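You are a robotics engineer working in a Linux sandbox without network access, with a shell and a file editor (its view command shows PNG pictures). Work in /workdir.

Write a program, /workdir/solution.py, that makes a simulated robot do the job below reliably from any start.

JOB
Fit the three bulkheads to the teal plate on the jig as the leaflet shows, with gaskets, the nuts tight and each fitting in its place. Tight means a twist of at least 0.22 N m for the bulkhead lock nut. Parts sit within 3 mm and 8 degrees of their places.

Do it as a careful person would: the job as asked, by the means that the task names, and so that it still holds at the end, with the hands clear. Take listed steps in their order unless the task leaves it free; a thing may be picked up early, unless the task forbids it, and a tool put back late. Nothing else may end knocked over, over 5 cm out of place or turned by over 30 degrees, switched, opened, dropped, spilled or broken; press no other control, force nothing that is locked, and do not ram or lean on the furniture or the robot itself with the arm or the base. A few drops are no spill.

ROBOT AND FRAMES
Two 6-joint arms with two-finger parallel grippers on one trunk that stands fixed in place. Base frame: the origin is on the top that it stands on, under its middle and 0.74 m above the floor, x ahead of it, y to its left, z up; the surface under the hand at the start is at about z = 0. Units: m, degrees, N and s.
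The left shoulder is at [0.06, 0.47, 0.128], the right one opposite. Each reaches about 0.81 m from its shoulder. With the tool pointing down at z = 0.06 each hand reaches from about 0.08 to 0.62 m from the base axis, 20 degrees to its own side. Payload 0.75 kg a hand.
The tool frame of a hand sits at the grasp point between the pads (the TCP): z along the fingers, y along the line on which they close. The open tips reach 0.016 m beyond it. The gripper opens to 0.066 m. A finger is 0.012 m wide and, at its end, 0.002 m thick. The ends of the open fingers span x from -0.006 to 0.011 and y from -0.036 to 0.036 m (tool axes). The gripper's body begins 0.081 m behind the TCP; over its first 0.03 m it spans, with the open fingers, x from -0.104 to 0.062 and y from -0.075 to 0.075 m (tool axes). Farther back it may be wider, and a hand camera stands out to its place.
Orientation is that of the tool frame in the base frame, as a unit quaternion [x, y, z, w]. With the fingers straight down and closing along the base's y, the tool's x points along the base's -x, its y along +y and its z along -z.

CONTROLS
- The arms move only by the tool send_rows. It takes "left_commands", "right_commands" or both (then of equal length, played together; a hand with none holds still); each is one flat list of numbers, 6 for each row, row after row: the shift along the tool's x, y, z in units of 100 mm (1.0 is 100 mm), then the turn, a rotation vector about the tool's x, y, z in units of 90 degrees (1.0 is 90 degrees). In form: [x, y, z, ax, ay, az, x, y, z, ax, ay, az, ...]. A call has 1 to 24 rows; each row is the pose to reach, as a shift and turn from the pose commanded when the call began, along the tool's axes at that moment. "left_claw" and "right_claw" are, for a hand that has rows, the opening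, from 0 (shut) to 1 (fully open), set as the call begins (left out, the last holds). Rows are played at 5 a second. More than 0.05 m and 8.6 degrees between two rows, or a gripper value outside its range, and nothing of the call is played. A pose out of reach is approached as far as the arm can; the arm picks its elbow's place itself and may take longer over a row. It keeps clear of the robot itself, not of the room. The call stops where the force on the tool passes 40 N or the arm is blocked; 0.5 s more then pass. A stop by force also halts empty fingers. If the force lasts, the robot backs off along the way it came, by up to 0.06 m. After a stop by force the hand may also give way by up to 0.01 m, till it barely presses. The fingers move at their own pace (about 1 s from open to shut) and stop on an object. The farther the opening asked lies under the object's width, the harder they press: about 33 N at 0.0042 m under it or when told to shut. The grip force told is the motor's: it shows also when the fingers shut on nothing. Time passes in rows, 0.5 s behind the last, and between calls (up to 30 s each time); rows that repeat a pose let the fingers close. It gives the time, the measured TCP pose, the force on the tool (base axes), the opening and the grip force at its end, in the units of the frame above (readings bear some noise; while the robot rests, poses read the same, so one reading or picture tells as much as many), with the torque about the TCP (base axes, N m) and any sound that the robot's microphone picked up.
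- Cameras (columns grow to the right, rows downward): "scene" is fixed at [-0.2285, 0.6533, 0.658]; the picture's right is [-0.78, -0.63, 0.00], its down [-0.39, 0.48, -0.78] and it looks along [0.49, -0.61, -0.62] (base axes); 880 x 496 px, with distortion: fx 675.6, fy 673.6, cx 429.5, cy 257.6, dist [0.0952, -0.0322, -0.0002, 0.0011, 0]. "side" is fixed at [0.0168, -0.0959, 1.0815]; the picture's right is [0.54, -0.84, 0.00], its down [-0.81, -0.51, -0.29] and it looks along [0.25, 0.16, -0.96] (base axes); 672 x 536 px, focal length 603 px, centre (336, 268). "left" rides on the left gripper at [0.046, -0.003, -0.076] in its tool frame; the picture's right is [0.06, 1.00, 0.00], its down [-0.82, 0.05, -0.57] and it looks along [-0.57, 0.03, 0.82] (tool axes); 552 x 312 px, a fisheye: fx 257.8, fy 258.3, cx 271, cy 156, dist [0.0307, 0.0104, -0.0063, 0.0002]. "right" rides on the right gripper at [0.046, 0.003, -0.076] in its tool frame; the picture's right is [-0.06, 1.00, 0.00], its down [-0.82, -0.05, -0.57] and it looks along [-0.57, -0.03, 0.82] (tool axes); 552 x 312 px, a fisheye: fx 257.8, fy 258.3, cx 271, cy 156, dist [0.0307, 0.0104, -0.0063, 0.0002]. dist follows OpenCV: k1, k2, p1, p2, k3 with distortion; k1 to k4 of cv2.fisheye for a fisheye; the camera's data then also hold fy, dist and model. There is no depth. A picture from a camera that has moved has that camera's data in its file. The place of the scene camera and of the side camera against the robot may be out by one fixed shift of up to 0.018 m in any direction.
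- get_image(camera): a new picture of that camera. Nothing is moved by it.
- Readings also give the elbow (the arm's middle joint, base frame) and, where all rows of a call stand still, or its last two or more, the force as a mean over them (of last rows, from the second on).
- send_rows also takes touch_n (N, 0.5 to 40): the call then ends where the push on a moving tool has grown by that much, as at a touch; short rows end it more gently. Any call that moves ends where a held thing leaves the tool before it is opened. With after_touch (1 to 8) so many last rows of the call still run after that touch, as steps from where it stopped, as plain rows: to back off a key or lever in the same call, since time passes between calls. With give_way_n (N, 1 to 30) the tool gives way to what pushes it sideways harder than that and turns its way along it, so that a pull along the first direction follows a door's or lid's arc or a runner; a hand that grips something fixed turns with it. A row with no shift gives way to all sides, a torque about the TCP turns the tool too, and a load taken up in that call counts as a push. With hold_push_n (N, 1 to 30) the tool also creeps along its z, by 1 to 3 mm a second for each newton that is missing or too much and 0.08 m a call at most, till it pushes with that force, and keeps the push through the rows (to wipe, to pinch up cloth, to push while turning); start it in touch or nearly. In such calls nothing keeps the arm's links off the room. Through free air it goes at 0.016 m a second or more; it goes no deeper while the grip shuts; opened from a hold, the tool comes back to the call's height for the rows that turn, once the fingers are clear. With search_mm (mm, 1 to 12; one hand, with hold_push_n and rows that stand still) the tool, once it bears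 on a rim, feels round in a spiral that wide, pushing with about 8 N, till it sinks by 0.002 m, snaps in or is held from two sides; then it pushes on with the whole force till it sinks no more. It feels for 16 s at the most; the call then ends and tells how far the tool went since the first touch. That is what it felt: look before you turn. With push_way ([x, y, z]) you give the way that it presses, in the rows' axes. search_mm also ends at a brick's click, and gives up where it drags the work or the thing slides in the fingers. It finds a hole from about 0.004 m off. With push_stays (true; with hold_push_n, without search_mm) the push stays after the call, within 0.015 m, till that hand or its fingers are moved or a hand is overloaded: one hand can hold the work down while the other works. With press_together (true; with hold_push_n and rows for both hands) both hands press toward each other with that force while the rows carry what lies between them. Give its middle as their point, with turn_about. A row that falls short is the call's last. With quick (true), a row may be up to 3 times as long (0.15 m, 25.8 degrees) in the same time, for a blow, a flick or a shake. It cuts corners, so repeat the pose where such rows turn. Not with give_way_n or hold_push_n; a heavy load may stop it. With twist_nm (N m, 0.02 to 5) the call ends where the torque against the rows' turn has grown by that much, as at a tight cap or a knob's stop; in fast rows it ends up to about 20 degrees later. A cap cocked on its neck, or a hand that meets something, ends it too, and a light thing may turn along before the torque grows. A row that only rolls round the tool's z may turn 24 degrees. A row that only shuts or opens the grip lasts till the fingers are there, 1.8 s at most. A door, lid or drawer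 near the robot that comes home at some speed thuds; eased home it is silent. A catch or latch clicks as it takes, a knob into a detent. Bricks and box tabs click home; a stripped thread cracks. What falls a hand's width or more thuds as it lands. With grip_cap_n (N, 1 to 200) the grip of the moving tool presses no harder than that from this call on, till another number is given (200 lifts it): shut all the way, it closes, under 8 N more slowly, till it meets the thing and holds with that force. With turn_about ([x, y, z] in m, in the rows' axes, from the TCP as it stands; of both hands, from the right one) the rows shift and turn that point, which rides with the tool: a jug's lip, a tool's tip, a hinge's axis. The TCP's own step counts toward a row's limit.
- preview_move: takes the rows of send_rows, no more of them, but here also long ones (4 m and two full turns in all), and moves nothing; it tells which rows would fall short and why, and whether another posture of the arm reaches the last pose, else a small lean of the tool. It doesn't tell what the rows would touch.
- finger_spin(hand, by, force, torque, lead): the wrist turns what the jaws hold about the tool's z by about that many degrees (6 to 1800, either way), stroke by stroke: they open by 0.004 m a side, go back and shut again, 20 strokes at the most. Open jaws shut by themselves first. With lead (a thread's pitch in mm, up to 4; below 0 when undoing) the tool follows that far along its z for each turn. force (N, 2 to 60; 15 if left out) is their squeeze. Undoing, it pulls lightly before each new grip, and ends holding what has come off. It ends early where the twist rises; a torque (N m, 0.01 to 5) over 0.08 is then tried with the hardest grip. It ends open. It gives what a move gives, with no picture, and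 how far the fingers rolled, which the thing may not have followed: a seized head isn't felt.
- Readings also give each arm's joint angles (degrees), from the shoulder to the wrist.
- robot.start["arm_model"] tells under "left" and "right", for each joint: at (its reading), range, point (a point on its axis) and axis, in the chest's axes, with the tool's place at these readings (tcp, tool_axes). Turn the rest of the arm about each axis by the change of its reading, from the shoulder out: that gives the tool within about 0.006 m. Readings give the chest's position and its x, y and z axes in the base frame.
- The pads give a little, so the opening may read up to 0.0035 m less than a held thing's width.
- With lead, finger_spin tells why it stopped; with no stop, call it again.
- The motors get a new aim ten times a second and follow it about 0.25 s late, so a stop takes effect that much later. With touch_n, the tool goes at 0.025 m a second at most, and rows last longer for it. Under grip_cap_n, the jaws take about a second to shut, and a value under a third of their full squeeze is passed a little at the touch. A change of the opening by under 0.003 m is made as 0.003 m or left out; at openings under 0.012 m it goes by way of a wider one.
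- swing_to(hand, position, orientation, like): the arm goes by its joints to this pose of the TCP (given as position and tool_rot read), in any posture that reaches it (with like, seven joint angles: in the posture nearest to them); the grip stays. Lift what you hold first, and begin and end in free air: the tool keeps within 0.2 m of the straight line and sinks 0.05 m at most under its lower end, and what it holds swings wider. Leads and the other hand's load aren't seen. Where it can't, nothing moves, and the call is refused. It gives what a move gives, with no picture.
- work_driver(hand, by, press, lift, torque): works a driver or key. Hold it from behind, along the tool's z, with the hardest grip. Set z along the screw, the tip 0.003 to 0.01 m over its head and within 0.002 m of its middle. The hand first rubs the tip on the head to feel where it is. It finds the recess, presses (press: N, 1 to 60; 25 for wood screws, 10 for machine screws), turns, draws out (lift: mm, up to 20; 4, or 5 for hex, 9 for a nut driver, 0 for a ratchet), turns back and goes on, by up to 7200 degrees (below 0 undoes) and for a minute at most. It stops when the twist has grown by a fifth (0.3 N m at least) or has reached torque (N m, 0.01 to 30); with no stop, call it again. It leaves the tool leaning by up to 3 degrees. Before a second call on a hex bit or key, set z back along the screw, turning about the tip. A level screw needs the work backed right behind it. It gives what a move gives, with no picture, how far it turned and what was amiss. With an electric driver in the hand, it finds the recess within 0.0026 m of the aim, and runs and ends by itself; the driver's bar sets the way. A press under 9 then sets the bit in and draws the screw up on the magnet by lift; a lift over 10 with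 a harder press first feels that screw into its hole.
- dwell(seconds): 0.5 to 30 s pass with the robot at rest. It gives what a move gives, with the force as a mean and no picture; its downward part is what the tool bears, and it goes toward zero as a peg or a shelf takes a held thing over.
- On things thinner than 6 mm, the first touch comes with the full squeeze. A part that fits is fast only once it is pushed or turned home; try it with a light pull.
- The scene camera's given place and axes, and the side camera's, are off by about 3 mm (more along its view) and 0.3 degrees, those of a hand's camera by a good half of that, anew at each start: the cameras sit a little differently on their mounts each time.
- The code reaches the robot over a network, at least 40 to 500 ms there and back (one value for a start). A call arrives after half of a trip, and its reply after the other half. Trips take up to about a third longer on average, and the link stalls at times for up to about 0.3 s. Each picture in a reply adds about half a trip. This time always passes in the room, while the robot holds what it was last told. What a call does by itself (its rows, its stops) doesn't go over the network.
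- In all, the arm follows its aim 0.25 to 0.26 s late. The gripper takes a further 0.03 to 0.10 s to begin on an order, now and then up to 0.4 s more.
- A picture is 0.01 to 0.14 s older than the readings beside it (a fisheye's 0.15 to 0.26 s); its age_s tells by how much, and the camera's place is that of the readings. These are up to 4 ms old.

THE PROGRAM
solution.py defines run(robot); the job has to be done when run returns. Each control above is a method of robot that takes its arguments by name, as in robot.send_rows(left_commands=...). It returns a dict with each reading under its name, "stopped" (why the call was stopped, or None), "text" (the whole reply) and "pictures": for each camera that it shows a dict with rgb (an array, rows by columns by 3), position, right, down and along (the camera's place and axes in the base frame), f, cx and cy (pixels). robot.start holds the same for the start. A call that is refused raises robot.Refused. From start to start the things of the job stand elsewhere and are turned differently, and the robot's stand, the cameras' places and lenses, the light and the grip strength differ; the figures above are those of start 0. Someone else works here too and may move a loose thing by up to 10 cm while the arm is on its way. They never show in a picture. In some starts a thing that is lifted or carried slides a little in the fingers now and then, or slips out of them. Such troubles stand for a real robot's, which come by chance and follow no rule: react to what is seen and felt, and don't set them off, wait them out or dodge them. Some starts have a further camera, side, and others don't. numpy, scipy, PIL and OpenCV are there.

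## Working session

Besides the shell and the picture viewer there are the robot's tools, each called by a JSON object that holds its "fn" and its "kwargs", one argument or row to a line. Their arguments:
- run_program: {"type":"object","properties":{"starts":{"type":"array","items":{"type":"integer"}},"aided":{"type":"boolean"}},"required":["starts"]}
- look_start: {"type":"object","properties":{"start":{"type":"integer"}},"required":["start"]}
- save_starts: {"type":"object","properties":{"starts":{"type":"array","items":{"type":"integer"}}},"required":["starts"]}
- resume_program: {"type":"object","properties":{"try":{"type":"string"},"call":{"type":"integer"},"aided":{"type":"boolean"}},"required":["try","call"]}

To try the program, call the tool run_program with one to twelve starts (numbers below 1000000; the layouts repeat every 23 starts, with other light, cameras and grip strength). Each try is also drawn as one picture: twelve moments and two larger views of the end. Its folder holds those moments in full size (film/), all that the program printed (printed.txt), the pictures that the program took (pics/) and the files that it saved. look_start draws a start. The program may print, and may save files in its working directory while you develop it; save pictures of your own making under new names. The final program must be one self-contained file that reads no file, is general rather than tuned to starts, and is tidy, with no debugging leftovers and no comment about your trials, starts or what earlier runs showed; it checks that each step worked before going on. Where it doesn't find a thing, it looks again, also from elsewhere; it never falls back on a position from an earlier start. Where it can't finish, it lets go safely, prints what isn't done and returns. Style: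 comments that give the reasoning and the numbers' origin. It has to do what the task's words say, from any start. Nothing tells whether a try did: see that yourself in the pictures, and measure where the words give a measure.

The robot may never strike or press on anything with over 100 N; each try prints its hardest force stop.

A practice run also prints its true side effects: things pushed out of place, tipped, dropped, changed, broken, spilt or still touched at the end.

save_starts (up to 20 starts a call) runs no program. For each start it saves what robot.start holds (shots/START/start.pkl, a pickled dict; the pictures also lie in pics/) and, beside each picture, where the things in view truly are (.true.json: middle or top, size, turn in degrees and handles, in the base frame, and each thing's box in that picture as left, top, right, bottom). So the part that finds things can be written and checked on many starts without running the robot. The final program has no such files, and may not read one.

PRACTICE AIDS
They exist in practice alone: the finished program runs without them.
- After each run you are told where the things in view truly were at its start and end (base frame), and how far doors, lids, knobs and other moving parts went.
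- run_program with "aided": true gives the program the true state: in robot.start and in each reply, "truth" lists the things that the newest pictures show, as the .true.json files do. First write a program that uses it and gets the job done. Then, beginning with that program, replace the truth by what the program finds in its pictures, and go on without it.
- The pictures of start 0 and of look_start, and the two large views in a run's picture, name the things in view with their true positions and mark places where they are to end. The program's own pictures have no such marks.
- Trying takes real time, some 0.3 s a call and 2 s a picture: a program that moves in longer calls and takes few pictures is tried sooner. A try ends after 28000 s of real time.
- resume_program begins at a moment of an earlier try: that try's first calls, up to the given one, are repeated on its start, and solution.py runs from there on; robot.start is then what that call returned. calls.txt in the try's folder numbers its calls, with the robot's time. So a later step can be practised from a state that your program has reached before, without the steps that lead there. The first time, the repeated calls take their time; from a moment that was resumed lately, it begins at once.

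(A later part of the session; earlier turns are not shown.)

```bash
cd /workdir && ls && wc -l src/*.py && cat mk.py && cat src/x13.py && cat src/x_dev.py
```

```text
an.py
an1.py
an2.py
an3.py
ba.py
cam.py
ck.py
dev.py
e1.py
e10.py
e11.py
e12.py
e13.py
e2.py
e3.py
e4.py
e5.py
e6.py
e7.py
e8.py
e9.py
ed.py
eng.py
explore2.py
fing.py
g.sh
geo.py
gn.sh
jigs.pkl
kin.py
lay.py
mk.py
mk.sh
mont.py
n.py
o1.txt
o2.txt
ov.py
pics
plot.py
prof.pkl
prof.py
raw.py
replay.py
runs
sf.py
shots
show.py
solution.py
src
src_bak1
src_bak2
src_bak3
src_bak4
start0
t1.py
t10.py
t11.py
t12.py
t13.py
t14.py
t15.py
t16.py
t17.py
t18.py
t19.py
t2.py
t20.py
t21.py
t22.py
t23.py
t24.py
t25.py
t26.py
t3.py
t30.py
t31.py
t32.py
t33.py
t34.py
t35.py
t36.py
t37.py
t38.py
t39.py
t4.py
t40.py
t41.py
t42.py
t5.py
t6.py
t7.py
t8.py
t9.py
tv.py
un.py
v
   373 src/a_arm.py
   172 src/b_shapes.py
   218 src/c_view.py
   421 src/d_scene.py
   228 src/e_plan.py
   474 src/f_job.py
    31 src/x1.py
    10 src/x10.py
    18 src/x11.py
    25 src/x12.py
     9 src/x13.py
     8 src/x14.py
    55 src/x15.py
    17 src/x16.py
    15 src/x17.py
    19 src/x18.py
    15 src/x19.py
    22 src/x2.py
    29 src/x3.py
    25 src/x4.py
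     5 src/x5.py
    11 src/x6.py
    17 src/x7.py
    20 src/x8.py
    11 src/x9.py
    79 src/x_dev.py
  2327 total
# mk.py xN [RUN CALL] : builds solution.py, with the state saved at that call of that run
import sys,glob,pickle,gzip,base64
code=''.join(open(f).read() for f in sorted(glob.glob('src/[a-h]_*.py')))+open('src/x_dev.py').read()+open(f'src/{sys.argv[1]}.py').read()
if sys.argv[2:]:
    run=glob.glob(f'runs/{sys.argv[2]}*')[0];st=pickle.load(open(f'{run}/ck{sys.argv[3]}.pkl','rb'))
    st['readings']={k:v for k,v in pickle.load(open(run+'/log.pkl','rb'))[0].items() if k.startswith(('left_','right_'))}
    code+=f"\nCHECKPOINT=({sys.argv[3]},{base64.b64encode(gzip.compress(pickle.dumps(st)))!r})\n";print(run,st['label'])
open('solution.py','w').write(code);compile(code,'s','exec')
def body(job):
    try:
        if not job.scene.jig: job.look_for(COUNT)
        for kind,k in STEPS[len(job.scene.built):]:
            job.fit_part(kind,k);note('TRUE',tr(DEV['views'][-1],kind))
        print('ALL DONE')
    except Trouble as t: print('FAILED',t);note('FAILED',str(t))
    job.clear_off()
def run(robot): dev_run(robot,body)


# ================================================================ development hooks
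import pickle, traceback, gzip
np.set_printoptions(precision=1, suppress=True, linewidth=200)
DEV = dict(log=[], views=[], job=None, quiet=True)
def heading_of(T): return f"h{np.arctan2(T[0,1]*-1,T[1,1])/DEG:.0f}/l{np.arccos(np.clip(-T[2,2],-1,1))/DEG:.0f}"
def fmt(a):
    if isinstance(a,(float,np.floating)): return f"{a:.2f}"
    if isinstance(a,(np.ndarray,list)):
        a=np.asarray(a,float); return '['+' '.join(f"{x:.3f}" if len(a)==3 and abs(a).max()<.7 and abs(a).max()>.05 and abs(a[2])<.2 else f"{x:.1f}" for x in a)+']'
    return str(a)
def note(*a):
    line=f"#{len(DEV['log'])+DEV.get('base',0)} p{len(DEV['views'])-1} "+' '.join(fmt(x) for x in a)
    open('notes.txt','a').write(line+'\n')
    if not DEV['quiet']: print(line)
class Recorder:
    def __init__(s, robot): s.robot=robot; s.start=robot.start; s.Refused=robot.Refused
    def __getattr__(s, name):
        def call(**k):
            try: r=getattr(s.robot,name)(**k)
            except s.robot.Refused as e:
                DEV['log'].append((name,k,str(e))); raise
            DEV['log'].append((name,k,{**r,'pictures':{h:{a:b for a,b in p.items() if a!='rgb'} for h,p in r.get('pictures',{}).items()}}))
            if r.get('stopped'): note('STOP',name,r['stopped'])
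            return r
        return call
import types
def flush():
    v=DEV.pop('last',None)
    if v: DEV['views'][-1].snap=(v.T.copy(),[(p.kind,p.T.copy(),p.score) for p in DEV['job'].scene.everything()])
_photo=Scene.photo
def photo(self, arm):
    flush();v=_photo(self,arm); DEV['last']=v; DEV['views'].append(types.SimpleNamespace(call=len(DEV['log']),arm=arm,q=v.q,gap=v.gap)); return v
Scene.photo=photo
_play=Arm.play
def play(self,*a,**k): flush(); return _play(self,*a,**k)
Arm.play=play
def dump(robot):
    flush()
    pickle.dump((robot.start,DEV['log'],[(v.call,v.arm.name,v.q,v.gap,getattr(v,'snap',None),v.arm.mount) for v in DEV['views']]),open('log.pkl','wb'))
ARM_STATE=('errors','extra_lag','q','gap','aim','aim_known','mount','given_mount','hold','grip_gap')
def checkpoint(job,label):
    P=lambda p:p and {k:v for k,v in vars(p).items() if k in('kind','T','score','distance','seat','perched','tight')}
    S=job.scene
    st=dict(arms=[{**{k:getattr(a,k) for k in ARM_STATE},'held':P(a.held),'parked':a in job.parked} for a in job.arms],jig=P(S.jig),loose=[P(p) for p in S.loose],built=[P(p) for p in S.built],
            leaflet=S.leaflet,votes=S.votes.astype(np.uint8),doubt=S.doubt,ridge=job.planner.ridge,label=label,pictures={h:p for h,p in job.robot.start['pictures'].items() if h in('left','right')})
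    pickle.dump(st,open(f'ck{len(DEV["log"])+DEV.get("base",0)}.pkl','wb'))
_fit_part=Job.fit_part
def fit_part(self,*a):
    checkpoint(self,a);note('==',*a);return _fit_part(self,*a)
Job.fit_part=fit_part
CHECKPOINT=None
def dev_run(robot, body):
    robot=Recorder(robot)
    if CHECKPOINT:
        import base64
        st=pickle.loads(gzip.decompress(base64.b64decode(CHECKPOINT[1])));DEV['base']=CHECKPOINT[0]
        robot.start={**st['readings'],**robot.start,'pictures':st['pictures']}
    DEV['job']=job=Job(robot);DEV['label']=None
    if CHECKPOINT:
        def P(d):
            if d: p=Part(d['kind'],d['T']);vars(p).update(d);return p
        for a,d in zip(job.arms,st['arms']):
            for k in ARM_STATE: setattr(a,k,d.get(k,0))
            a.held=P(d['held'])
            if d['parked']: job.parked.add(a)
        S=job.scene;S.jig=P(st['jig']);S.loose=[P(d) for d in st['loose']];S.built=[P(d) for d in st['built']]
        S.jig.solids=S.jig.solids+[Solid('black',18,18.1,hexagon(46,x)) for x in STATIONS[:min(3,len(S.built))]]
        S.leaflet,S.votes,S.doubt,job.planner.ridge,DEV['label']=st['leaflet'],st['votes'].astype(float),st['doubt'],st['ridge'],st['label']
    try: body(job)
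    except Exception: print(traceback.format_exc()[-500:]);open('notes.txt','a').write(traceback.format_exc())
    checkpoint(job,None);dump(robot)
def tr(view,name='gasket',full=False):
    r=DEV['log'][view.call-1][2];c=view.arm.tool()[:3,3]
    t=[t for t in r.get('truth',[]) if NAMES.get(t['name'])==name]
    t=min(t,key=lambda t:norm(np.array(t['centre'])-c)) if t else None
    return t and (str(t) if full else f"{name} {t['centre']} tilt {t.get('tilt')} yaw {t.get('turn',t.get('yaw'))}")
NAMES={'bulkhead plate':'plate','small bulkhead':'bulkhead','bulkhead gasket':'gasket','drain valve':'valve','overflow pipe':'pipe','return barb':'barb','bulkhead lock nut':'nut'}
```

```bash
cd /workdir && cat src/a_arm.py
```

```text
from collections import namedtuple

import cv2
import numpy as np
from scipy.linalg import block_diag
from scipy.spatial import cKDTree
from scipy.spatial.transform import Rotation

MM, DEG = 1e-3, np.pi / 180
X, Y, Z = np.eye(3)


class Trouble(Exception):
    """A step did not work out."""


class Stopped(Trouble):
    """The robot ended a move early."""


class Lost(Trouble):
    """A part is no longer where it was, on the table or in the fingers."""

    def __init__(self, part):
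        super().__init__(f"lost sight or hold of a {part.kind}")
        self.part = part


# ---------------------------------------------------------------- poses (4 x 4 matrices)

def pose(at=(0, 0, 0), turn=(0, 0, 0)):
    T = np.eye(4)
    T[:3, :3] = cv2.Rodrigues(np.asarray(turn, float))[0]
    T[:3, 3] = at
    return T


def inverse(T):
    return np.linalg.inv(T)


def apply(T, points):
    return np.asarray(points) @ T[:3, :3].T + T[:3, 3]


def nudge(T, twist):
    """T shifted by twist[:3] and turned about its own origin by twist[3:], in the outer axes."""
    moved = pose(turn=twist[3:]) @ T
    moved[:3, 3] = T[:3, 3] + twist[:3]
    return moved


def twist_between(A, B):
    return np.r_[B[:3, 3] - A[:3, 3], Rotation.from_matrix(B[:3, :3] @ A[:3, :3].T).as_rotvec()]


def lever(offset):
    """Turns the twist of a body into its twist about a point that lies so far from its origin."""
    L = np.eye(6)
    L[:3, 3:] = np.cross(np.eye(3), offset).T
    return L


def raised(T, height):
    return pose(height * Z) @ T


def pointing_down(at, heading=0.0, lean=0.0):
    """Tool pose whose camera looks toward the heading; a lean tips the fingers that way too."""
    return pose(at, heading * Z) @ pose(turn=(np.pi - lean) * Y)


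def norm(v):
    return np.linalg.norm(v, axis=-1)


def unit(v):
    return v / np.maximum(norm(v), 1e-12)[..., None]


# ---------------------------------------------------------------- the arms

# Links and joint ranges as in robot.start["arm_model"], the ranges less a few degrees.
UPPER, FOREARM, HAND = np.array([0.05955, 0, 0.3]), 0.3, 0.1997
FLANGE = pose(turn=90 * DEG * Y)
LOWEST, HIGHEST = np.array([[-167, -97, 5, -101, 10, -167], [167, 68, 174, 101, 122, 167]]) * DEG
STRETCH, ROOMY_STRETCH = 0.6, 0.594  # shoulder to wrist at most, and with some to spare; the arm is straight at 0.606
STEADY = 0.555  # beyond this the hand wobbles by 2 mm and more, as the elbow is nearly straight
OPEN = 66 * MM
STIFFNESS = np.array([240, 240, 240, 30, 30, 30])  # N m a radian, from pushes on the jig
# What the true tool may differ by from the readings (one sigma): joint zeros, sag of the three
# pitch joints, the stand of the arm, the seat of the hand, and a rest that is new in each posture.
ARM_DOUBT = np.r_[np.array([0.7, 0.7, 0.7, 1.5, 1.5, 2.0]) * DEG, [0.4 * DEG] * 3,
                  [1.5 * MM] * 3, [0.15 * DEG] * 3, [1.0 * MM] * 3, [0.2 * DEG] * 3,
                  [0.4 * MM] * 3, [0.08 * DEG] * 3]
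POSTURE_REST = slice(21, 27)


class Arm:
    """Kinematics of one arm with their calibration, and moves that allow for joint friction."""

    def __init__(self, robot, name):
        self.robot, self.name = robot, name
        self.side = 1 if name == "left" else -1
        self.shoulder = np.array([0.06, 0.47 * self.side, 0.128])
        self.errors = np.zeros(len(ARM_DOUBT))
        self.extra_lag = np.zeros((2, 6))  # learnt on the spot, for falling and rising angles
        self.held, self.hold, self.grip_gap = None, None, 0  # the part in the fingers, its pose in the tool frame, the gap
        self.read(robot.start)
        self.aim, self.aim_known = self.q.copy(), False

    def chain(self, q):
        """Pose of the TCP as the robot reckons it at the joint angles q, and its Jacobian."""
        s = self.side
        links = ((-s * Z, q[0], 0 * X), (Y, q[1], UPPER), (Y, q[2] - 90 * DEG, FOREARM * X),
                 (-s * X, q[3], 0 * X), (Y, q[4], HAND * X), (-s * X, q[5], 0 * X))
        T, axes, pivots = pose(self.shoulder), [], []
        for axis, angle, link in links:
            axes.append(T[:3, :3] @ axis)
            pivots.append(T[:3, 3])
            T = T @ pose(turn=axis * angle)
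            T[:3, 3] += T[:3, :3] @ link
        return T @ FLANGE, np.c_[np.cross(axes, T[:3, 3] - pivots), axes].T

    def unchain(self, T):
        """The inverse of chain, with the elbow up and the wrist bent down."""
        x, y, h = T[:3, 3] - HAND * T[:3, 2] - self.shoulder
        heading = np.arctan2(y, x)
        upper, fore = self.elbow_angles(np.hypot(x, y), h)
        M = pose(turn=(90 * DEG - upper - fore) * Y) @ pose(turn=-heading * Z) @ T @ FLANGE.T
        s = -self.side
        return np.array([s * heading, upper, fore, s * np.arctan2(M[1, 0], -M[2, 0]),
                         np.arccos(np.clip(M[0, 0], -1, 1)), s * np.arctan2(M[0, 1], M[0, 2])])

    @staticmethod
    def elbow_angles(out, up):
        """Shoulder and elbow angle that put the wrist so far out and up from the shoulder."""
        d, a, b = np.hypot(out, up), norm(UPPER), FOREARM
        inner = np.arccos(np.clip(np.array([(a * a - b * b + d * d) / a, (b * b - a * a + d * d) / b]) / (2 * d), -1, 1))
        upper = np.arctan2(out, up) - inner[0] - np.arctan2(UPPER[0], UPPER[2])
        return upper, np.arctan2(out, up) + inner[1] - upper

    @staticmethod
    def wrist(q):
        """How far out and up from the shoulder the wrist is."""
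        out, _, up = apply(pose(turn=q[1] * Y), UPPER + apply(pose(turn=q[2] * Y), FOREARM * Z))
        return np.array([out, up])

    @staticmethod
    def loads(q):
        """Gravity's moment on shoulder, elbow and wrist pitch, each about 1 when held out level."""
        fore, hand = np.sin(q[1] + q[2]), np.sin(q[1] + q[2] + q[4])
        return np.array([[0, np.sin(q[1] + 0.2) + 0.6 * fore, 0, 0, 0, 0], [0, 0, fore, 0, 0, 0], [0, 0, 0, 0, 2 * hand, 0]]).T

    def tool(self, q=None):
        """Where the tool truly is when the joints read q."""
        q, e = self.q if q is None else q, self.errors
        stand = pose(self.shoulder + e[9:12], e[12:15]) @ pose(-self.shoulder)
        seat = e[15:21] + e[POSTURE_REST]
        return stand @ self.chain(q + e[:6] + self.loads(q) @ e[6:9])[0] @ pose(seat[:3], seat[3:])

    def sensitivity(self, q):
        """The twist of the true tool for a change of each of the errors."""
        T, J = self.chain(q)
        seat = block_diag(T[:3, :3], T[:3, :3])
        return np.c_[J, J @ self.loads(q), lever(T[:3, 3] - self.shoulder), seat, seat]

    def angles(self, T, rounds=3):
        """The readings at which the tool truly is at T."""
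        q = self.unchain(T)
        for _ in range(rounds):
            q = self.unchain(self.chain(q)[0] @ inverse(self.tool(q)) @ T)
        return q

    def reaches(self, T):
        """An empty hand keeps some reach to spare, as a part never sits in it quite as planned."""
        q = self.angles(T, 1)
        spare = 0 if self.held else 1
        return bool(np.all((LOWEST + 3 * DEG * spare < q) & (q < HIGHEST - 3 * DEG * spare))
                    and norm(self.wrist(q)) < (ROOMY_STRETCH if spare else STRETCH) and self.wrist(q)[0] > 0.11)

    def read(self, reply):
        # The angles come in steps of 0.1 degrees; the position is five times finer and refines them.
        q = np.delete(reply[self.name + "_joint angles"], 2) * DEG
        T, J = self.chain(q)
        self.q = q + np.linalg.pinv(J[:3]) @ (reply[self.name + "_position"] - T[:3, 3])
        self.gap, self.reply = reply[self.name + "_finger_gap"], reply

    def dead_band(self, q):
        """Middle and half width of the lead over a joint within which it stands still.

        Measured by coming to one posture from both sides; the shoulder's grows with the reach."""
        out = self.wrist(q)[0]
        return (np.array([0, 0.22 - 3.35 * out, -0.38, 0, 0, 0]) * DEG,
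                np.array([0.17, 0.5 + 1.5 * out, 0.42, 0.19, 0.28, 0.2]) * DEG)

    def play(self, aims, gap=None, **options):
        """Sends joint aims as rows."""
        rows, last = [], self.aim
        for aim in aims:  # rows may be 50 mm and 8.6 degrees apart
            step = twist_between(self.chain(last)[0], self.chain(aim)[0])
            pieces = int(max(norm(step[:3]) / 0.045, norm(step[3:]) / (8 * DEG))) + 1
            rows += list(np.linspace(last, aim, pieces + 1)[1:])
            last = aim
        if gap is not None:
            options[self.name + "_claw"] = float(np.clip(gap / OPEN, 0, 1))
        for batch in np.array_split(rows, -(-len(rows) // 22)):  # 22 rows stay under half a turn
            start = inverse(self.chain(self.aim)[0])
            steps = [twist_between(np.eye(4), start @ self.chain(q)[0]) for q in batch]
            commands = (np.array(steps) / np.repeat([0.1, 90 * DEG], 3)).ravel().tolist()
            reply = self.robot.send_rows(**{self.name + "_commands": commands}, **options)
            self.aim = batch[-1]
            stopped = reply["stopped"] or "out of reach" in reply["text"]
            self.absorb(reply, stopped)
            if self.held and ("left the tool" in reply["text"] or self.gap < self.grip_gap - 4 * MM):
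                part, self.held = self.held, None
                part.T = self.tool() @ self.hold
                raise Lost(part)
            if stopped:
                raise Stopped(f"the {self.name} arm was stopped")

    def absorb(self, reply, aim_lost):
        """Takes a reply in. After a stop the robot aims at its readings, and sags into the dead band."""
        self.read(reply)
        if aim_lost:
            middle, half = self.dead_band(self.q)
            self.aim, self.aim_known = self.q + np.clip(0, middle - half, middle + half), False

    def follow(self, path, push=0 * Z, **options):
        """Moves along joint angles, leading each joint by its friction and by what a push bends it.

        The last row takes the lead back, or the joints would creep on."""
        aims, last, way = [], self.q, np.zeros(6)
        for q in path:
            way = np.where(abs(q - last) > 1e-5, np.sign(q - last), way)
            middle, half = self.dead_band(q)
            middle += push @ self.chain(q)[1][:3] / STIFFNESS
            aims.append(q + middle + way * (half + np.where(way > 0, self.extra_lag[1], self.extra_lag[0])))
            last = q
        self.play(aims + [aims[-1], last + middle], **options)

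    @staticmethod
    def ease(length):
        """Fractions of a way that is so many rows long at full speed, with a soft start and end."""
        t = np.linspace(0, 1, int(1.4 * length) + 2)[1:]
        return 0.2 * t + 0.8 * t * t * (3 - 2 * t)

    def go(self, T, speed=0.03, **options):
        """Straight to the true pose T, at so many metres a row."""
        start = self.tool()
        way = twist_between(start, T)
        fractions = self.ease(max(norm(way[:3]) / speed, norm(way[3:]) / (8 * DEG)))
        self.follow([self.angles(nudge(start, s * way)) for s in fractions], **options)

    def press(self, T, most):
        """Pushes straight down to T, as hard as it takes, up to so many newtons. Returns the height that is left."""
        force, left = 0, (self.tool() - T)[2, 3]
        while left > 0.8 * MM and force <= most:
            step, before = min(left + 0.5 * MM, 5 * MM), left
            try:
                self.follow([self.angles(raised(T, left - step))], -force * Z)
            except Stopped:  # friction shows as force, so the 40 N stop may come early; it goes no farther then
                return min(left, (self.tool() - T)[2, 3])
            left = (self.tool() - T)[2, 3]
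            note("press", force, twist_between(T, self.tool()) / np.repeat([MM, DEG], 3), self.reply[self.name + "_contact_force"])
            force += 5 if before - left < step / 2 else 0
        self.follow([self.q])
        return left

    def feel_in(self, T):
        """Lets the robot feel round for the hole that the held part just misses. Returns the height left to T."""
        try:
            self.play([self.aim] * 2, hold_push_n=6, search_mm=4, push_way=(-self.tool()[2, :3]).tolist())
        except Stopped:  # which is also how it ends when the part has sunk in
            pass
        self.absorb(self.reply, True)
        return (self.tool() - T)[2, 3]

    def roll(self, angle, pace, gap=None, **options):
        """Turns the last joint alone, clockwise from above, by so much a row. A new gap is waited for.

        Tells whether it got through without a stop."""
        turns = np.r_[np.zeros(0 if gap is None else 3), np.linspace(0, angle, int(abs(angle) / pace) + 2)[1:], angle, angle]
        options[self.name + "_commands"] = np.outer(turns / (90 * DEG), np.eye(6)[5]).ravel().tolist()
        if gap is not None:
            options[self.name + "_claw"] = gap / OPEN
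        reply = self.robot.send_rows(**options)
        self.aim = self.aim - self.side * angle * np.eye(6)[5]
        self.absorb(reply, reply["stopped"])
        return not reply["stopped"]

    def twist(self):
        return self.reply[self.name + "_torque"][2]

    def anchor(self):
        """Makes the aim known again: rows are relative to it, but swing_to is absolute."""
        aim = self.q + self.dead_band(self.q)[0]
        T = self.chain(aim)[0]
        self.read(self.robot.swing_to(hand=self.name, position=T[:3, 3].tolist(),
                                      orientation=Rotation.from_matrix(T[:3, :3]).as_quat().tolist(),
                                      like=np.insert(aim / DEG, 2, 0).tolist()))
        self.aim, self.aim_known = aim, True

    def route(self, T, height, reach):
        """Joint angles to T in three legs: up to the TCP height, in to the reach and round the waist, and down."""
        def polar(q):
            return np.r_[q[0], self.wrist(q), q[3], q[1] + q[2] + q[4], q[5]]

        def joints(p):
            upper, fore = self.elbow_angles(p[1], p[2])
            return np.array([p[0], upper, fore, p[3], p[4] - upper - fore, p[5]])

        def leg(*corners):
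            path = []
            for a, b in zip(corners, corners[1:]):
                rows = max(abs(b - a) / [0.035 / a[1], 0.035, 0.035, 6 * DEG, 6 * DEG, 9 * DEG])
                path += [joints(a + s * (b - a)) for s in self.ease(rows)] if rows > 0.03 else []
            return path

        def lifted(p, z):
            return np.r_[p[:2], max(p[2], min(p[2] + height - z, np.sqrt(max(ROOMY_STRETCH ** 2 - p[1] ** 2, 0)))), p[3:]]

        ends = [(polar(self.q), self.tool()[2, 3]), (polar(self.angles(T)), T[2, 3])]
        ups = [p[2] + max(height - z, 0) for p, z in ends]
        out = min(ends[0][0][1], ends[1][0][1], np.sqrt(ROOMY_STRETCH ** 2 - max(ups) ** 2), reach)
        first, last = (lifted(p, z) for p, z in ends)
        return (leg(ends[0][0], first),
                leg(first, np.r_[first[0], out, max(ups), first[3:]], np.r_[last[0], out, max(ups), last[3:]], last),
                leg(last, ends[1][0]))

    def travel(self, route, **options):
        up, over, down = route
        self.extra_lag[:] = 0
        if up:
            self.follow(up, **options)
        if not self.aim_known:
            self.anchor()
        self.follow(over + down or [self.q], **options)

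    def set_gap(self, gap, rows=1, **options):
        self.play([self.aim] * rows, gap, **options)

    def correct(self, T, point, height_too):
        """One fine step toward T, exact for a point of the tool.

        The elbow is left alone, as it sticks most: waist and wrist pitch steer sideways, the
        shoulder sets the height and the last joint the heading."""
        now = self.tool()
        way = twist_between(now @ pose(point), T @ pose(point))
        J = lever(now[:3, :3] @ point) @ self.chain(self.q)[1]
        joints, axes = ([0, 4, 5, 1], [0, 1, 5, 2]) if height_too else ([0, 4, 5], [0, 1, 5])
        step = np.zeros(6)
        step[joints] = np.linalg.solve(J[np.ix_(axes, joints)], way[axes])
        step[abs(step) < np.array([0.012, 0, 0, 0, 0.03, 0.2]) * DEG] = 0
        self.step(step)

    def step(self, step):
        goal = self.q + step
        self.follow([self.q + s * step for s in self.ease(abs(step).max() / DEG)])
        for j in np.nonzero(step)[0]:
            lag = self.extra_lag[int(step[j] > 0)]
            lag[j] = np.clip(lag[j] + 0.6 * np.sign(step[j]) * (goal - self.q)[j], -0.3 * DEG, 0.4 * DEG)

    def settle(self, T, point=0 * Z, within=0.5 * MM, height_within=1.5 * MM):
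        """Brings a point of the tool to where it is in the pose T, as near as a dozen steps get it."""
        for _ in range(12):
            way = twist_between(self.tool() @ pose(point), T @ pose(point))
            if norm(way[3:5]) > 1.1 * DEG or norm(way[:2]) > 4 * MM or abs(way[2]) > max(3 * MM, height_within):
                self.step(self.angles(T) - self.q)
            elif norm(way[:2]) > within or abs(way[2]) > height_within or abs(way[5]) > 0.5 * DEG:
                self.correct(T, point, abs(way[2]) > 0.7 * height_within)
            else:
                return
```

```bash
cd /workdir && cat src/f_job.py
```

```text
# ---------------------------------------------------------------- the job

# Heights (mm) over the table of each kind's underside: where it first meets its seat, and where it ends.
ENTRY = dict(bulkhead=24, gasket=50, plate=50, nut=50, barb=53, pipe=53, valve=53)
SEATED = dict(bulkhead=18, gasket=26, plate=30, nut=38, barb=32, pipe=32, valve=32)
THREAD, STROKE = 2 * MM, 170 * DEG  # the nut's advance in a turn, and the wrist's turn in one go
NUT_RISE = 6.2 * MM  # a nut drops onto the stub to so high over the plate
TIGHT = 0.36  # N m as read: the 0.22 asked, 0.05 of the joint's friction, and a margin. The pads roll off at 0.7.
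# The leaflet's steps; stations count from the left, and the jig's x points to the right.
STEPS = ([("bulkhead", k) for k in range(3)] + [("gasket", k) for k in range(3)] + [("plate", 1)]
         + [("nut", k) for k in range(3)] + [("barb", 2), ("pipe", 1), ("valve", 0)])


def heading(T):
    return np.arctan2(-T[0, 1], T[1, 1])


class Job:
    def __init__(self, robot):
        self.robot = robot
        self.arms = [Arm(robot, "left"), Arm(robot, "right")]
        self.scene = Scene(robot, self.arms)
        self.planner = Planner(self.scene)
        self.parked, self.vantages = set(), {}
        self.chances = 0  # how often the held part may still miss its seat before it is gripped afresh
        self.unseen = None  # the arm, part and seat, from when a part is let go there till it has been looked at

    # -- getting about

    def move(self, arm, T, **options):
        """To T on a clear way, with the other arm out of it."""
        for other in self.arms:
            if other is not arm:
                self.park(other)
        self.parked.discard(arm)
        arm.travel(self.planner.way(arm, T), **options)

    def park(self, arm):
        if arm not in self.parked:
            arm.travel(self.planner.way(arm, pointing_down([0.3, 0.5 * arm.side, 0.25], 0)))
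            self.parked.add(arm)

    def let_go(self, arm, part):
        """Opens and draws the fingers back till they are past the part."""
        arm.held = None
        arm.set_gap(max(opening(part), min(arm.gap + 10 * MM, OPEN)), 3)
        arm.go(arm.tool() @ pose(-(part.height - HANDLING[part.kind].tips * MM + 12 * MM) * Z), 0.01)

    # -- looking round

    def vantage_points(self, arm):
        """Poses 0.26 m up, the spots of the table that the arm serves, and which pose shows which."""
        if arm not in self.vantages:
            spots = np.mgrid[-0.05:0.52:0.02, -0.02:0.66:0.02, 0:1].reshape(3, -1).T * [1, arm.side, 1]
            spots = spots[in_reach_zone(spots) & (norm((spots - arm.shoulder)[:, :2]) < 0.6)]
            corners = spots[:, None] + np.array([[25, 25, 0], [-25, -25, 0], [-25, 25, 0], [25, -25, 0], [15, 15, 95], [-15, -15, 95]]) * MM
            poses, shown = [], []
            for x, y, turn in np.mgrid[0.02:0.36:0.08, 0.08:0.6:0.08, -150:91:30].reshape(3, -1).T:
                T = pointing_down([x, y * arm.side, 0.26], turn * arm.side * DEG)
                if arm.reaches(T) and min(np.hypot(x, y), np.hypot(x - 0.06, y - 0.47)) > 0.19 and abs(arm.unchain(T)[5]) < 130 * DEG:
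                    arm.sight.T = T @ arm.mount
                    seen = arm.sight.shows(arm.sight.project(corners.reshape(-1, 3))).reshape(len(spots), -1).all(1)
                    poses.append(T)
                    shown.append(seen & (norm(spots - arm.sight.eye) < 0.45))
            self.vantages[arm] = poses, spots, np.array(shown), np.zeros(len(poses))
        return self.vantages[arm]

    def sweep(self, arm, count, near=None):
        """Pictures that together show the arm's side of the table, or the part of it near a point.

        Poses that were used before count less, so that a second sweep looks from elsewhere."""
        poses, spots, shown, used = self.vantage_points(arm)
        wanted = np.ones(len(spots)) if near is None else np.exp(-(norm((spots - near)[:, :2]) / 0.1) ** 2)
        chosen, views = [], []
        for _ in range(count):
            best = np.argmax(shown @ wanted / (1 + used))
            used[best] += 1
            wanted[shown[best]] *= 0.2
            chosen.append(poses[best])
        while chosen:
            T = chosen.pop(int(np.argmin([abs(arm.angles(T) - arm.q).max() for T in chosen])))
            self.move(arm, T, gap=OPEN)
            views.append(self.scene.photo(arm))
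        return views

    def take_in(self, views):
        scene = self.scene
        for view in views:
            if not scene.jig:
                scene.find_jig(view)
        if not scene.jig:
            return
        for view in views:
            scene.place(view)
            scene.calibrate(view)
        for view in views:
            scene.place(view)
            scene.vote(view)
        if not len(scene.leaflet):
            scene.leaflet = find_leaflet(views)[1]
        scene.notice(views)
        note("seen", str(scene.missing()), len(scene.loose))
        on_ridge = np.array([part.T[:2, 3] for part in scene.loose if part.kind == "gasket" and part.T[2, 3] > 10 * MM and not part.perched])
        if len(on_ridge) > 1:
            along = np.linalg.svd(on_ridge - on_ridge.mean(0))[2][0]
            self.planner.ridge = np.arctan2(along[1], along[0])

    def look_for(self, kinds, near=None):
        """Looks ever wider, and from ever other places, until none of these kinds is missing."""
        for count in ((2, 3) if near is not None else ()) + (9, 9, 9):
            if set(kinds) & set(self.scene.missing()):
                arms = self.arms if count == 9 else [min(self.arms, key=lambda arm: norm(arm.shoulder - near))]
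                self.take_in([view for arm in arms for view in self.sweep(arm, count, None if count == 9 else near)])

    def look_closely(self, arm, part):
        """Learns the part's place exactly, or raises Lost if it is no longer about where it was."""
        scene, view = self.scene, self.scene.photo(arm)
        scene.loose.remove(part)
        found = scene.recognise(view, part)
        note("closely", *[(f.kind, round(f.score, 2)) for f in found], *[(f.T - part.T)[:3, 3] * 1e3 for f in found])
        if not found or found[0].kind != part.kind or found[0].score < 0.7 * part.fair:
            scene.notice([view])
            raise Lost(part)
        part.T = found[0].T
        scene.learn(view, [part])
        scene.loose.append(part.seen_in(view))

    def look_aslant(self, arm, part, turn_from=None):
        """A picture of a part on the jig from 35 degrees off its axis, which shows its height and tilt."""
        rate = self.planner.rater(arm, OPEN, self.planner.obstacles())
        poses = [pointing_down(part.centre(), turn * DEG) @ pose([0.05, 0, -0.065 - part.height / 4]) for turn in range(0, 360, 30)]
        poses += [raised(T, 0.04) for T in poses]
        other_side = [0 if turn_from is None else min(norm(twist_between(turn_from, T)[3:]), 1.5) / 2 for T in poses]
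        ratings = [rate(T) - norm(twist_between(arm.tool(), T)[3:]) / 10 - 2 * T[2, 3] for T in poses]
        self.move(arm, poses[np.argmax(np.add(ratings, other_side))], gap=OPEN)
        view = self.scene.photo(arm)
        self.scene.calibrate(view)
        return view

    # -- taking and putting down

    def pick(self, arm, part, grip):
        """Comes down in two stages with a look before each, shuts, and checks what it has got."""
        def as_planned():
            return norm(twist_between(planned, part.T)[3:]) < 25 * DEG and handling_of(part) is handling

        scene, handling = self.scene, handling_of(part)
        by_wall = handling is HANDLING["gasket"]
        back = (part.height - handling.tips * MM if upright(part) else 25 * MM) + 12 * MM
        self.move(arm, part.T @ grip @ pose(-(back + 0.035) * Z), gap=OPEN)
        planned = part.T
        self.look_closely(arm, part)
        if as_planned():
            arm.go(part.T @ grip @ pose(-back * Z), 0.012)
            self.look_closely(arm, part)
        if not as_planned():
            return
        arm.settle(part.T @ grip @ pose(-back * Z), TIPS, 1 * MM, 2.5 * MM)
        if by_wall:  # the inner finger has to be in place before it comes down
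            arm.set_gap(opening(part), 2)
        arm.go(part.T @ grip, 0.012, gap=opening(part))
        arm.settle(part.T @ grip, TIPS, 1 * MM, (0.6 if by_wall else 1.2) * MM)
        arm.set_gap(0, 10 if handling is ACROSS else 5, grip_cap_n=5 if handling is ACROSS else 200)
        note("gripped", part.kind, arm.gap * 1e3, arm.reply[arm.name + "_finger_force"], (inverse(part.T @ grip) @ arm.tool())[:3, 3] * 1e3)
        scene.loose.remove(part)
        width = FOOT.width if part.kind in FITTINGS and grip[2, 3] < 40 * MM else handling.width
        if not -(25 if handling is ACROSS else 4) < arm.gap / MM - width < 2:  # the pads give by up to 3.5 mm, rubber more
            arm.set_gap(max(opening(part), min(arm.gap + 10 * MM, OPEN)), 3)
            arm.go(arm.tool() @ pose(-back * Z), 0.01)
            raise Lost(part)
        arm.held, arm.hold, arm.grip_gap, part.origin = part, inverse(arm.tool()) @ part.T, arm.gap, part.T
        self.chances = 0 if handling is ACROSS else 2
        arm.hold[1, 3] -= apply(arm.hold @ grip, TIPS)[1]  # the pads have centred it
        arm.go(raised(arm.tool(), 0.03), 0.01)  # far enough to clear a peg
        scene.in_hand(scene.photo(arm), True)

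    def set_down(self, arm, goal):
        """Lowers the held part till it touches the table. Does nothing if it has slid so that a new plan is needed."""
        part, hold = arm.held, arm.hold
        self.move(arm, raised(goal, 0.025) @ inverse(hold))
        view = self.scene.photo(arm)
        self.scene.calibrate(view)
        self.scene.in_hand(view)
        if norm(twist_between(hold, arm.hold)[3:]) > 6 * DEG:
            return
        arm.go(raised(goal, 8 * MM) @ inverse(arm.hold), 0.01)
        left = arm.press(raised(goal, -12 * MM) @ inverse(arm.hold), 0)
        note("set down", left * 1e3 - 12)
        part.T, part.perched, part.score = goal, False, 1.0
        self.scene.loose.append(part)
        self.let_go(arm, part)

    # -- assembling

    def axis(self, kind, seat):
        """The seat in the base frame, centred on the stubs as they stand within their play."""
        goal, stubs = self.scene.jig.T @ seat, [part.T[:2, 3] for part in self.scene.built if part.kind == "bulkhead"]
        if kind == "plate":
            goal[:2, 3] = np.mean(stubs, 0)
        elif kind != "bulkhead":
            goal[:2, 3] = min(stubs, key=lambda stub: norm(stub - goal[:2, 3]))
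        return goal

    def over(self, arm, seat, height):
        """The tool pose that has the held part's underside so high (mm) over the table, in line with its seat."""
        goal = self.axis(arm.held.kind, seat)
        goal[2, 3] = height * MM
        return goal @ inverse(arm.hold)

    def line_up(self, arm, seat):
        """Brings the held part to 4 mm over where it enters, by pictures that show both it and the jig."""
        scene, part = self.scene, arm.held
        high = self.over(arm, seat, ENTRY[part.kind] + 25)
        if part.kind == "plate":  # it would hide the jig, so the first look is from beside it
            beside = [pose(side * scene.jig.T[:3, 1]) @ high for side in (0.06, -0.06)]
            self.move(arm, max(beside, key=arm.reaches))
            scene.calibrate(scene.photo(arm))
            arm.go(self.over(arm, seat, ENTRY[part.kind] + 25), 0.02)
        elif norm(twist_between(arm.tool(), high)[:2]) < 0.01:
            arm.go(high, 0.01)
        else:
            self.move(arm, high)
        for look in range(5):
            view = scene.photo(arm)
            was = arm.tool()
            scene.calibrate(view)
            note("calibrated", (arm.tool() - was)[:3, 3] * 1e3)
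            if look == 0:  # lower down, the edges of the seat get mixed up with the part's own
                scene.in_hand(view)
            T = self.over(arm, seat, ENTRY[part.kind] + 4)
            off = twist_between(arm.tool() @ arm.hold, T @ arm.hold)
            note("line up", view.score, part.score, off / np.repeat([MM, DEG], 3))
            if look and norm(off[:2]) < 0.6 * MM and abs(off[5]) < 0.6 * DEG:
                return
            if look == 0:
                arm.go(T, 0.01)
            arm.settle(T, arm.hold[:3, 3], 0.45 * MM)

    def tip_in(self, arm, seat):
        """Leads a bulkhead's flange into its pocket, which leaves it less than a millimetre.

        Tilted by 10 degrees, one corner dips in 2.5 mm clear of the wall. Drawn as far the other way,
        it nests in the pocket's corner and so centres the flange, which is then levelled."""
        def tilted(out, tilt, draw, depth):
            corner = flange[:3, 3] + 25 * MM * out
            return pose(corner + (draw * out - depth * Z) * MM, tilt * DEG * np.cross(Z, out)) @ pose(-corner) @ level

        level = self.over(arm, seat, ENTRY["bulkhead"])
        flange, rate = level @ arm.hold, self.planner.rater(arm, opening(arm.held), self.planner.obstacles([self.scene.jig], None))
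        out = max((T[:3, 1] for T in turned(flange, 60)), key=lambda out: rate(tilted(out, 10, 0, 5)))
        stages = ((10, -2.5, -4), (10, -2.5, 4.3), (10, 2.5, 5.3), (0, 1, 6.3))
        arm.go(tilted(out, *stages[0]), 0.005)
        arm.settle(tilted(out, *stages[0]), arm.hold[:3, 3], 0.7 * MM, 0.8 * MM)
        arm.follow([arm.angles(tilted(out, *stage)) for a, b in zip(stages, stages[1:]) for stage in np.linspace(a, b, 6)[1:]])
        note("tipped", out @ level[:3, :3], twist_between(flange, arm.tool() @ arm.hold) / np.repeat([MM, DEG], 3))

    def insert(self, arm, seat):
        """Lowers the held part into its seat and tells by the depth whether it went in."""
        kind = arm.held.kind
        if kind == "gasket":  # as low as the inner finger can go, which is to the top of the stub
            T = self.over(arm, seat, ENTRY[kind])
            T = raised(T, 50.5 * MM - apply(T, TIPS)[2])
            arm.go(T, 0.004)
            arm.settle(T, arm.hold[:3, 3], 0.5 * MM, 0.6 * MM)
            return True
        if kind == "bulkhead":
            self.tip_in(arm, seat)
        # Only lightly, since a part that has missed would be pushed askew in the fingers.
        T = self.over(arm, seat, SEATED[kind] + (NUT_RISE / MM - 1.5) * (kind == "nut"))
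        left = arm.press(raised(T, -3 * MM), 0) - 3 * MM
        note("inserted", left * 1e3)
        # What is halfway in needs no search, which would only wrench the bulkheads about.
        slack = (2 if kind in ("bulkhead", "nut") else 10) * MM
        if left > slack:
            left = arm.feel_in(T)
            note("felt", left * 1e3, twist_between(T, arm.tool())[:2] * 1e3, str(arm.reply["stopped"])[30:70])
        if left > slack or norm((arm.tool() - T)[:2, 3]) > 5 * MM:  # still on the rim, or slid off outside it
            return False
        if kind in FITTINGS:  # a firm push takes it home
            arm.press(raised(T, -8 * MM), 15)
            note("firmly", (arm.tool() - T)[2, 3] * 1e3)
        return True

    @staticmethod
    def push_gasket(arm, part):
        """The gasket clings to the stub; a fingertip on either side slides it down."""
        def tips_at(height):  # the lowest bit of the slanted fingertips
            return pointing_down(np.r_[part.T[:2, 3], height * MM], facing) @ pose(-TIPS - 2 * MM * X)

        facing = heading(arm.tool())
        arm.go(tips_at(62), 0.01, gap=33 * MM)
        arm.settle(tips_at(62), TIPS, 0.6 * MM)
        part.felt = arm.press(tips_at(30.8), 25) < 2.5 * MM
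        note("pushed", facing / DEG, str(part.felt), (arm.tool() - tips_at(30.8))[2, 3] * 1e3)
        arm.go(tips_at(65), 0.01)

    def screw(self, arm, part):
        """Runs the nut down from where it rests on the thread, stroke by stroke, and tightens it."""
        turned, free, start_rise = 0, True, np.clip(part.T[2, 3] - SEATED["nut"] * MM, 0, NUT_RISE)
        for _ in range(14):
            arm.roll(max(arm.side * arm.q[5] - STROKE / 2, -STROKE), 22 * DEG, 50 * MM)
            rise = max(start_rise - turned / (2 * np.pi) * THREAD, 0)
            height = (SEATED["nut"] + HANDLING["nut"].tips) * MM + TIPS[2] + rise
            arm.settle(pointing_down(np.r_[part.T[:2, 3], height], heading(arm.tool())), 0 * Z, 1 * MM, 1 * MM)
            if not free and self.tighten(arm):
                part.felt = True
                arm.set_gap(52 * MM, 3)
                return arm.go(raised(arm.tool(), 0.025), 0.01)
            # A light grip slips at about 0.25 N m, so meeting the plate at speed does no harm.
            start = arm.q[5]
            free = arm.roll(STROKE, (20 if rise > 1.3 * THREAD else 10) * DEG, 0, grip_cap_n=10, twist_nm=0.13)
            free, turned = free and arm.twist() < 0.16, turned + abs(arm.q[5] - start)
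            note("stroke", turned / DEG, arm.twist(), arm.gap * 1e3, (arm.tool() - part.T)[:2, 3] * 1e3)
            if arm.gap < 34 * MM:  # that is the bare stub
                break
        self.let_go(arm, part)

    @staticmethod
    def tighten(arm):
        """With the hardest grip, in steps that let the twist be read. Tells whether it is tight."""
        arm.roll(0, 1, 0, grip_cap_n=200)
        for _ in range(14):
            arm.roll((2 if arm.twist() < 0.2 else 1) * DEG, 1 * DEG)
            note("tighten", arm.twist(), arm.gap * 1e3)
            if arm.twist() > TIGHT:
                return True
        return False

    def inspect(self):
        """Books the part last let go as built if a picture shows it in its seat, else as loose where it is."""
        scene, (arm, part, seat), first = self.scene, self.unseen, None
        if arm.gap < arm.grip_gap + 3 * MM:  # the work on it was cut short
            self.let_go(arm, part)
        part.T, floor, sightings = scene.jig.T @ seat, scene.jig.solids, []
        for _ in range(2):
            scene.loose.append(part)  # so that the hand keeps clear of it
            try:
                view = self.look_aslant(arm, part, first)
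            finally:
                scene.loose.remove(part)
            if part.kind == "bulkhead":  # no light gets into the gap round it
                scene.jig.solids = floor + [Solid("black", 18, 18.1, hexagon(46, seat[0, 3] / MM))]
            found, first = scene.at_seat(view, part.kind, seat), arm.tool()
            off = twist_between(scene.jig.T @ seat, found.T)
            note("placed", part.kind, found.score, off / np.repeat([MM, DEG], 3))
            if found.score > 0.3 and norm(off[:3]) < 3 * MM and norm(off[3:]) < 5 * DEG and part.felt:
                part.seat, part.T, self.unseen = seat, scene.jig.T @ seat, None
                scene.built.append(part)
                return True
            scene.jig.solids = floor
            sightings.append(found)
        self.unseen, found = None, max(sightings, key=Part.worth)
        if found.score < 0.4:
            raise Lost(part)
        scene.loose.append(found)
        return False

    def finish(self, part, seat):
        """Takes up a gasket or nut that is on its stub but not down."""
        at = self.axis(part.kind, seat)[:3, 3]
        arm = min(self.arms, key=lambda arm: norm(arm.shoulder - at))
        poses = [pointing_down(at + 0.07 * Z, -arm.side * 80 * DEG)]
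        if part.kind == "gasket" and part.T[2, 2] < np.cos(6 * DEG):  # one that hangs askew needs a finger on its high side
            poses = turned(pointing_down(at + 0.07 * Z, np.arctan2(part.T[1, 2], part.T[0, 2]) + 90 * DEG), 180)
        self.move(arm, min(poses, key=lambda T: abs(arm.unchain(T)[5])), gap=OPEN)
        self.scene.calibrate(self.scene.photo(arm))
        self.scene.loose.remove(part)
        part.T, self.unseen = raised(self.axis(part.kind, seat), part.T[2, 3] - at[2]), (arm, part, seat)
        if part.kind == "nut":
            self.screw(arm, part)
        else:
            self.push_gasket(arm, part)

    def fetch(self, kind, seat):
        """Picks up a loose part of that kind, or works on one that is already on the stub."""
        scene, goal = self.scene, self.scene.jig.T @ seat
        if not any(part.kind == kind for part in scene.loose):
            self.look_for([kind])
        # Any surplus ones are mistakes, most likely the worst seen.
        needed = COUNT[kind] - sum(part.kind == kind for part in scene.built)
        parts = sorted((part for part in scene.loose if part.kind == kind), key=Part.worth, reverse=True)[:needed]
        for part in parts if kind in ("gasket", "nut") else ():
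            off, tilt = (8, 40) if kind == "gasket" else (3, 25)  # beyond that it only leans on the stub
            if norm((part.T - goal)[:2, 3]) < off * MM and part.T[2, 2] > np.cos(tilt * DEG):
                return self.finish(part, seat)
        # What lies on the work has to go first; else left parts serve left stations.
        for part in [part for part in parts if scene.over_jig(part.centre(), 0)] or sorted(parts, key=lambda part: -part.T[1, 3]):
            plan = self.planner.for_loose(part, goal)
            if plan:
                note("take", kind, plan.arm.name, plan.seats, plan.rating, part.T[:3, 3], heading_of(part.T @ plan.grip), plan.goal[:3, 3], heading_of(plan.goal @ plan.grip))
                try:
                    return self.pick(plan.arm, part, plan.grip)
                except Stopped:
                    self.planner.barred.append(part.T @ plan.grip)
                    raise
        scene.loose, self.planner.barred = [part for part in scene.loose if part not in parts], []  # to start afresh
        raise Trouble(f"found no {kind} that can be taken")

    def deliver(self, arm, seat):
        """Takes the held part to its seat, or else to a place from which it can get there."""
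        part, goal = arm.held, self.scene.jig.T @ seat
        plan = self.planner.for_held(arm, goal, self.chances > 0) or self.planner.for_held(arm, goal)
        if not plan:
            raise Trouble(f"found no place for the {part.kind}")
        if not plan.seats:
            note("to spot", plan.goal[:3, 3], heading_of(plan.goal @ plan.grip))
            return self.set_down(arm, plan.goal)
        seat = inverse(self.scene.jig.T) @ plan.goal
        self.line_up(arm, seat)
        if not self.insert(arm, seat):
            self.chances -= 1
            return
        arm.held, part.T, self.unseen = None, self.axis(part.kind, seat), (arm, part, seat)
        if part.kind == "nut":
            part.T = raised(part.T, NUT_RISE)
            self.screw(arm, part)
        else:
            part.felt = part.kind != "gasket"  # that only hangs on the stub, and is looked at before it is pushed
            self.let_go(arm, part)

    def fit_part(self, kind, station):
        """Does whatever the state of things calls for, until a picture has shown the part in its seat."""
        seat = pose([STATIONS[station] * MM, 0, SEATED[kind] * MM], -90 * DEG * Z * (kind == "valve"))  # handle to the robot
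        lost, troubles = None, 0
        for _ in range(40):
            holder = next((arm for arm in self.arms if arm.held), None)
            try:
                if lost:
                    lost, near = None, lost.centre()
                    self.look_for([kind], near)
                elif self.unseen:
                    if self.inspect():
                        return
                elif holder:
                    self.deliver(holder, seat)
                else:
                    self.fetch(kind, seat)
            except Lost as trouble:
                lost = trouble.part
                note("LOST", lost.kind, lost.centre())
            except (Trouble, self.robot.Refused) as trouble:
                note("TROUBLE", str(trouble))
                troubles += 1
                if troubles == 8:
                    raise
        raise Trouble(f"the {kind} could not be fitted")

    def clear_off(self):
        """Puts down what is still held and takes both hands away."""
        for arm in sorted(self.arms, key=lambda arm: arm in self.parked):
            for _ in range(3):
                try:
                    plan = arm.held and self.planner.for_held(arm, None, False)
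                    if plan:
                        self.set_down(arm, plan.goal)
                    self.park(arm)
                    break
                except (Trouble, self.robot.Refused) as trouble:
                    print("While clearing off:", trouble)


def run(robot):
    job = Job(robot)
    try:
        job.look_for(COUNT)
        if not job.scene.jig:
            raise Trouble("the jig is not to be seen")
        for kind, station in STEPS[len(job.scene.built):]:
            job.fit_part(kind, station)
    except (Trouble, robot.Refused) as trouble:
        print(f"Stopped: {trouble}. Not done:", ", ".join(f"{kind} at station {station + 1}" for kind, station in STEPS[len(job.scene.built):]))
    job.clear_off()
```

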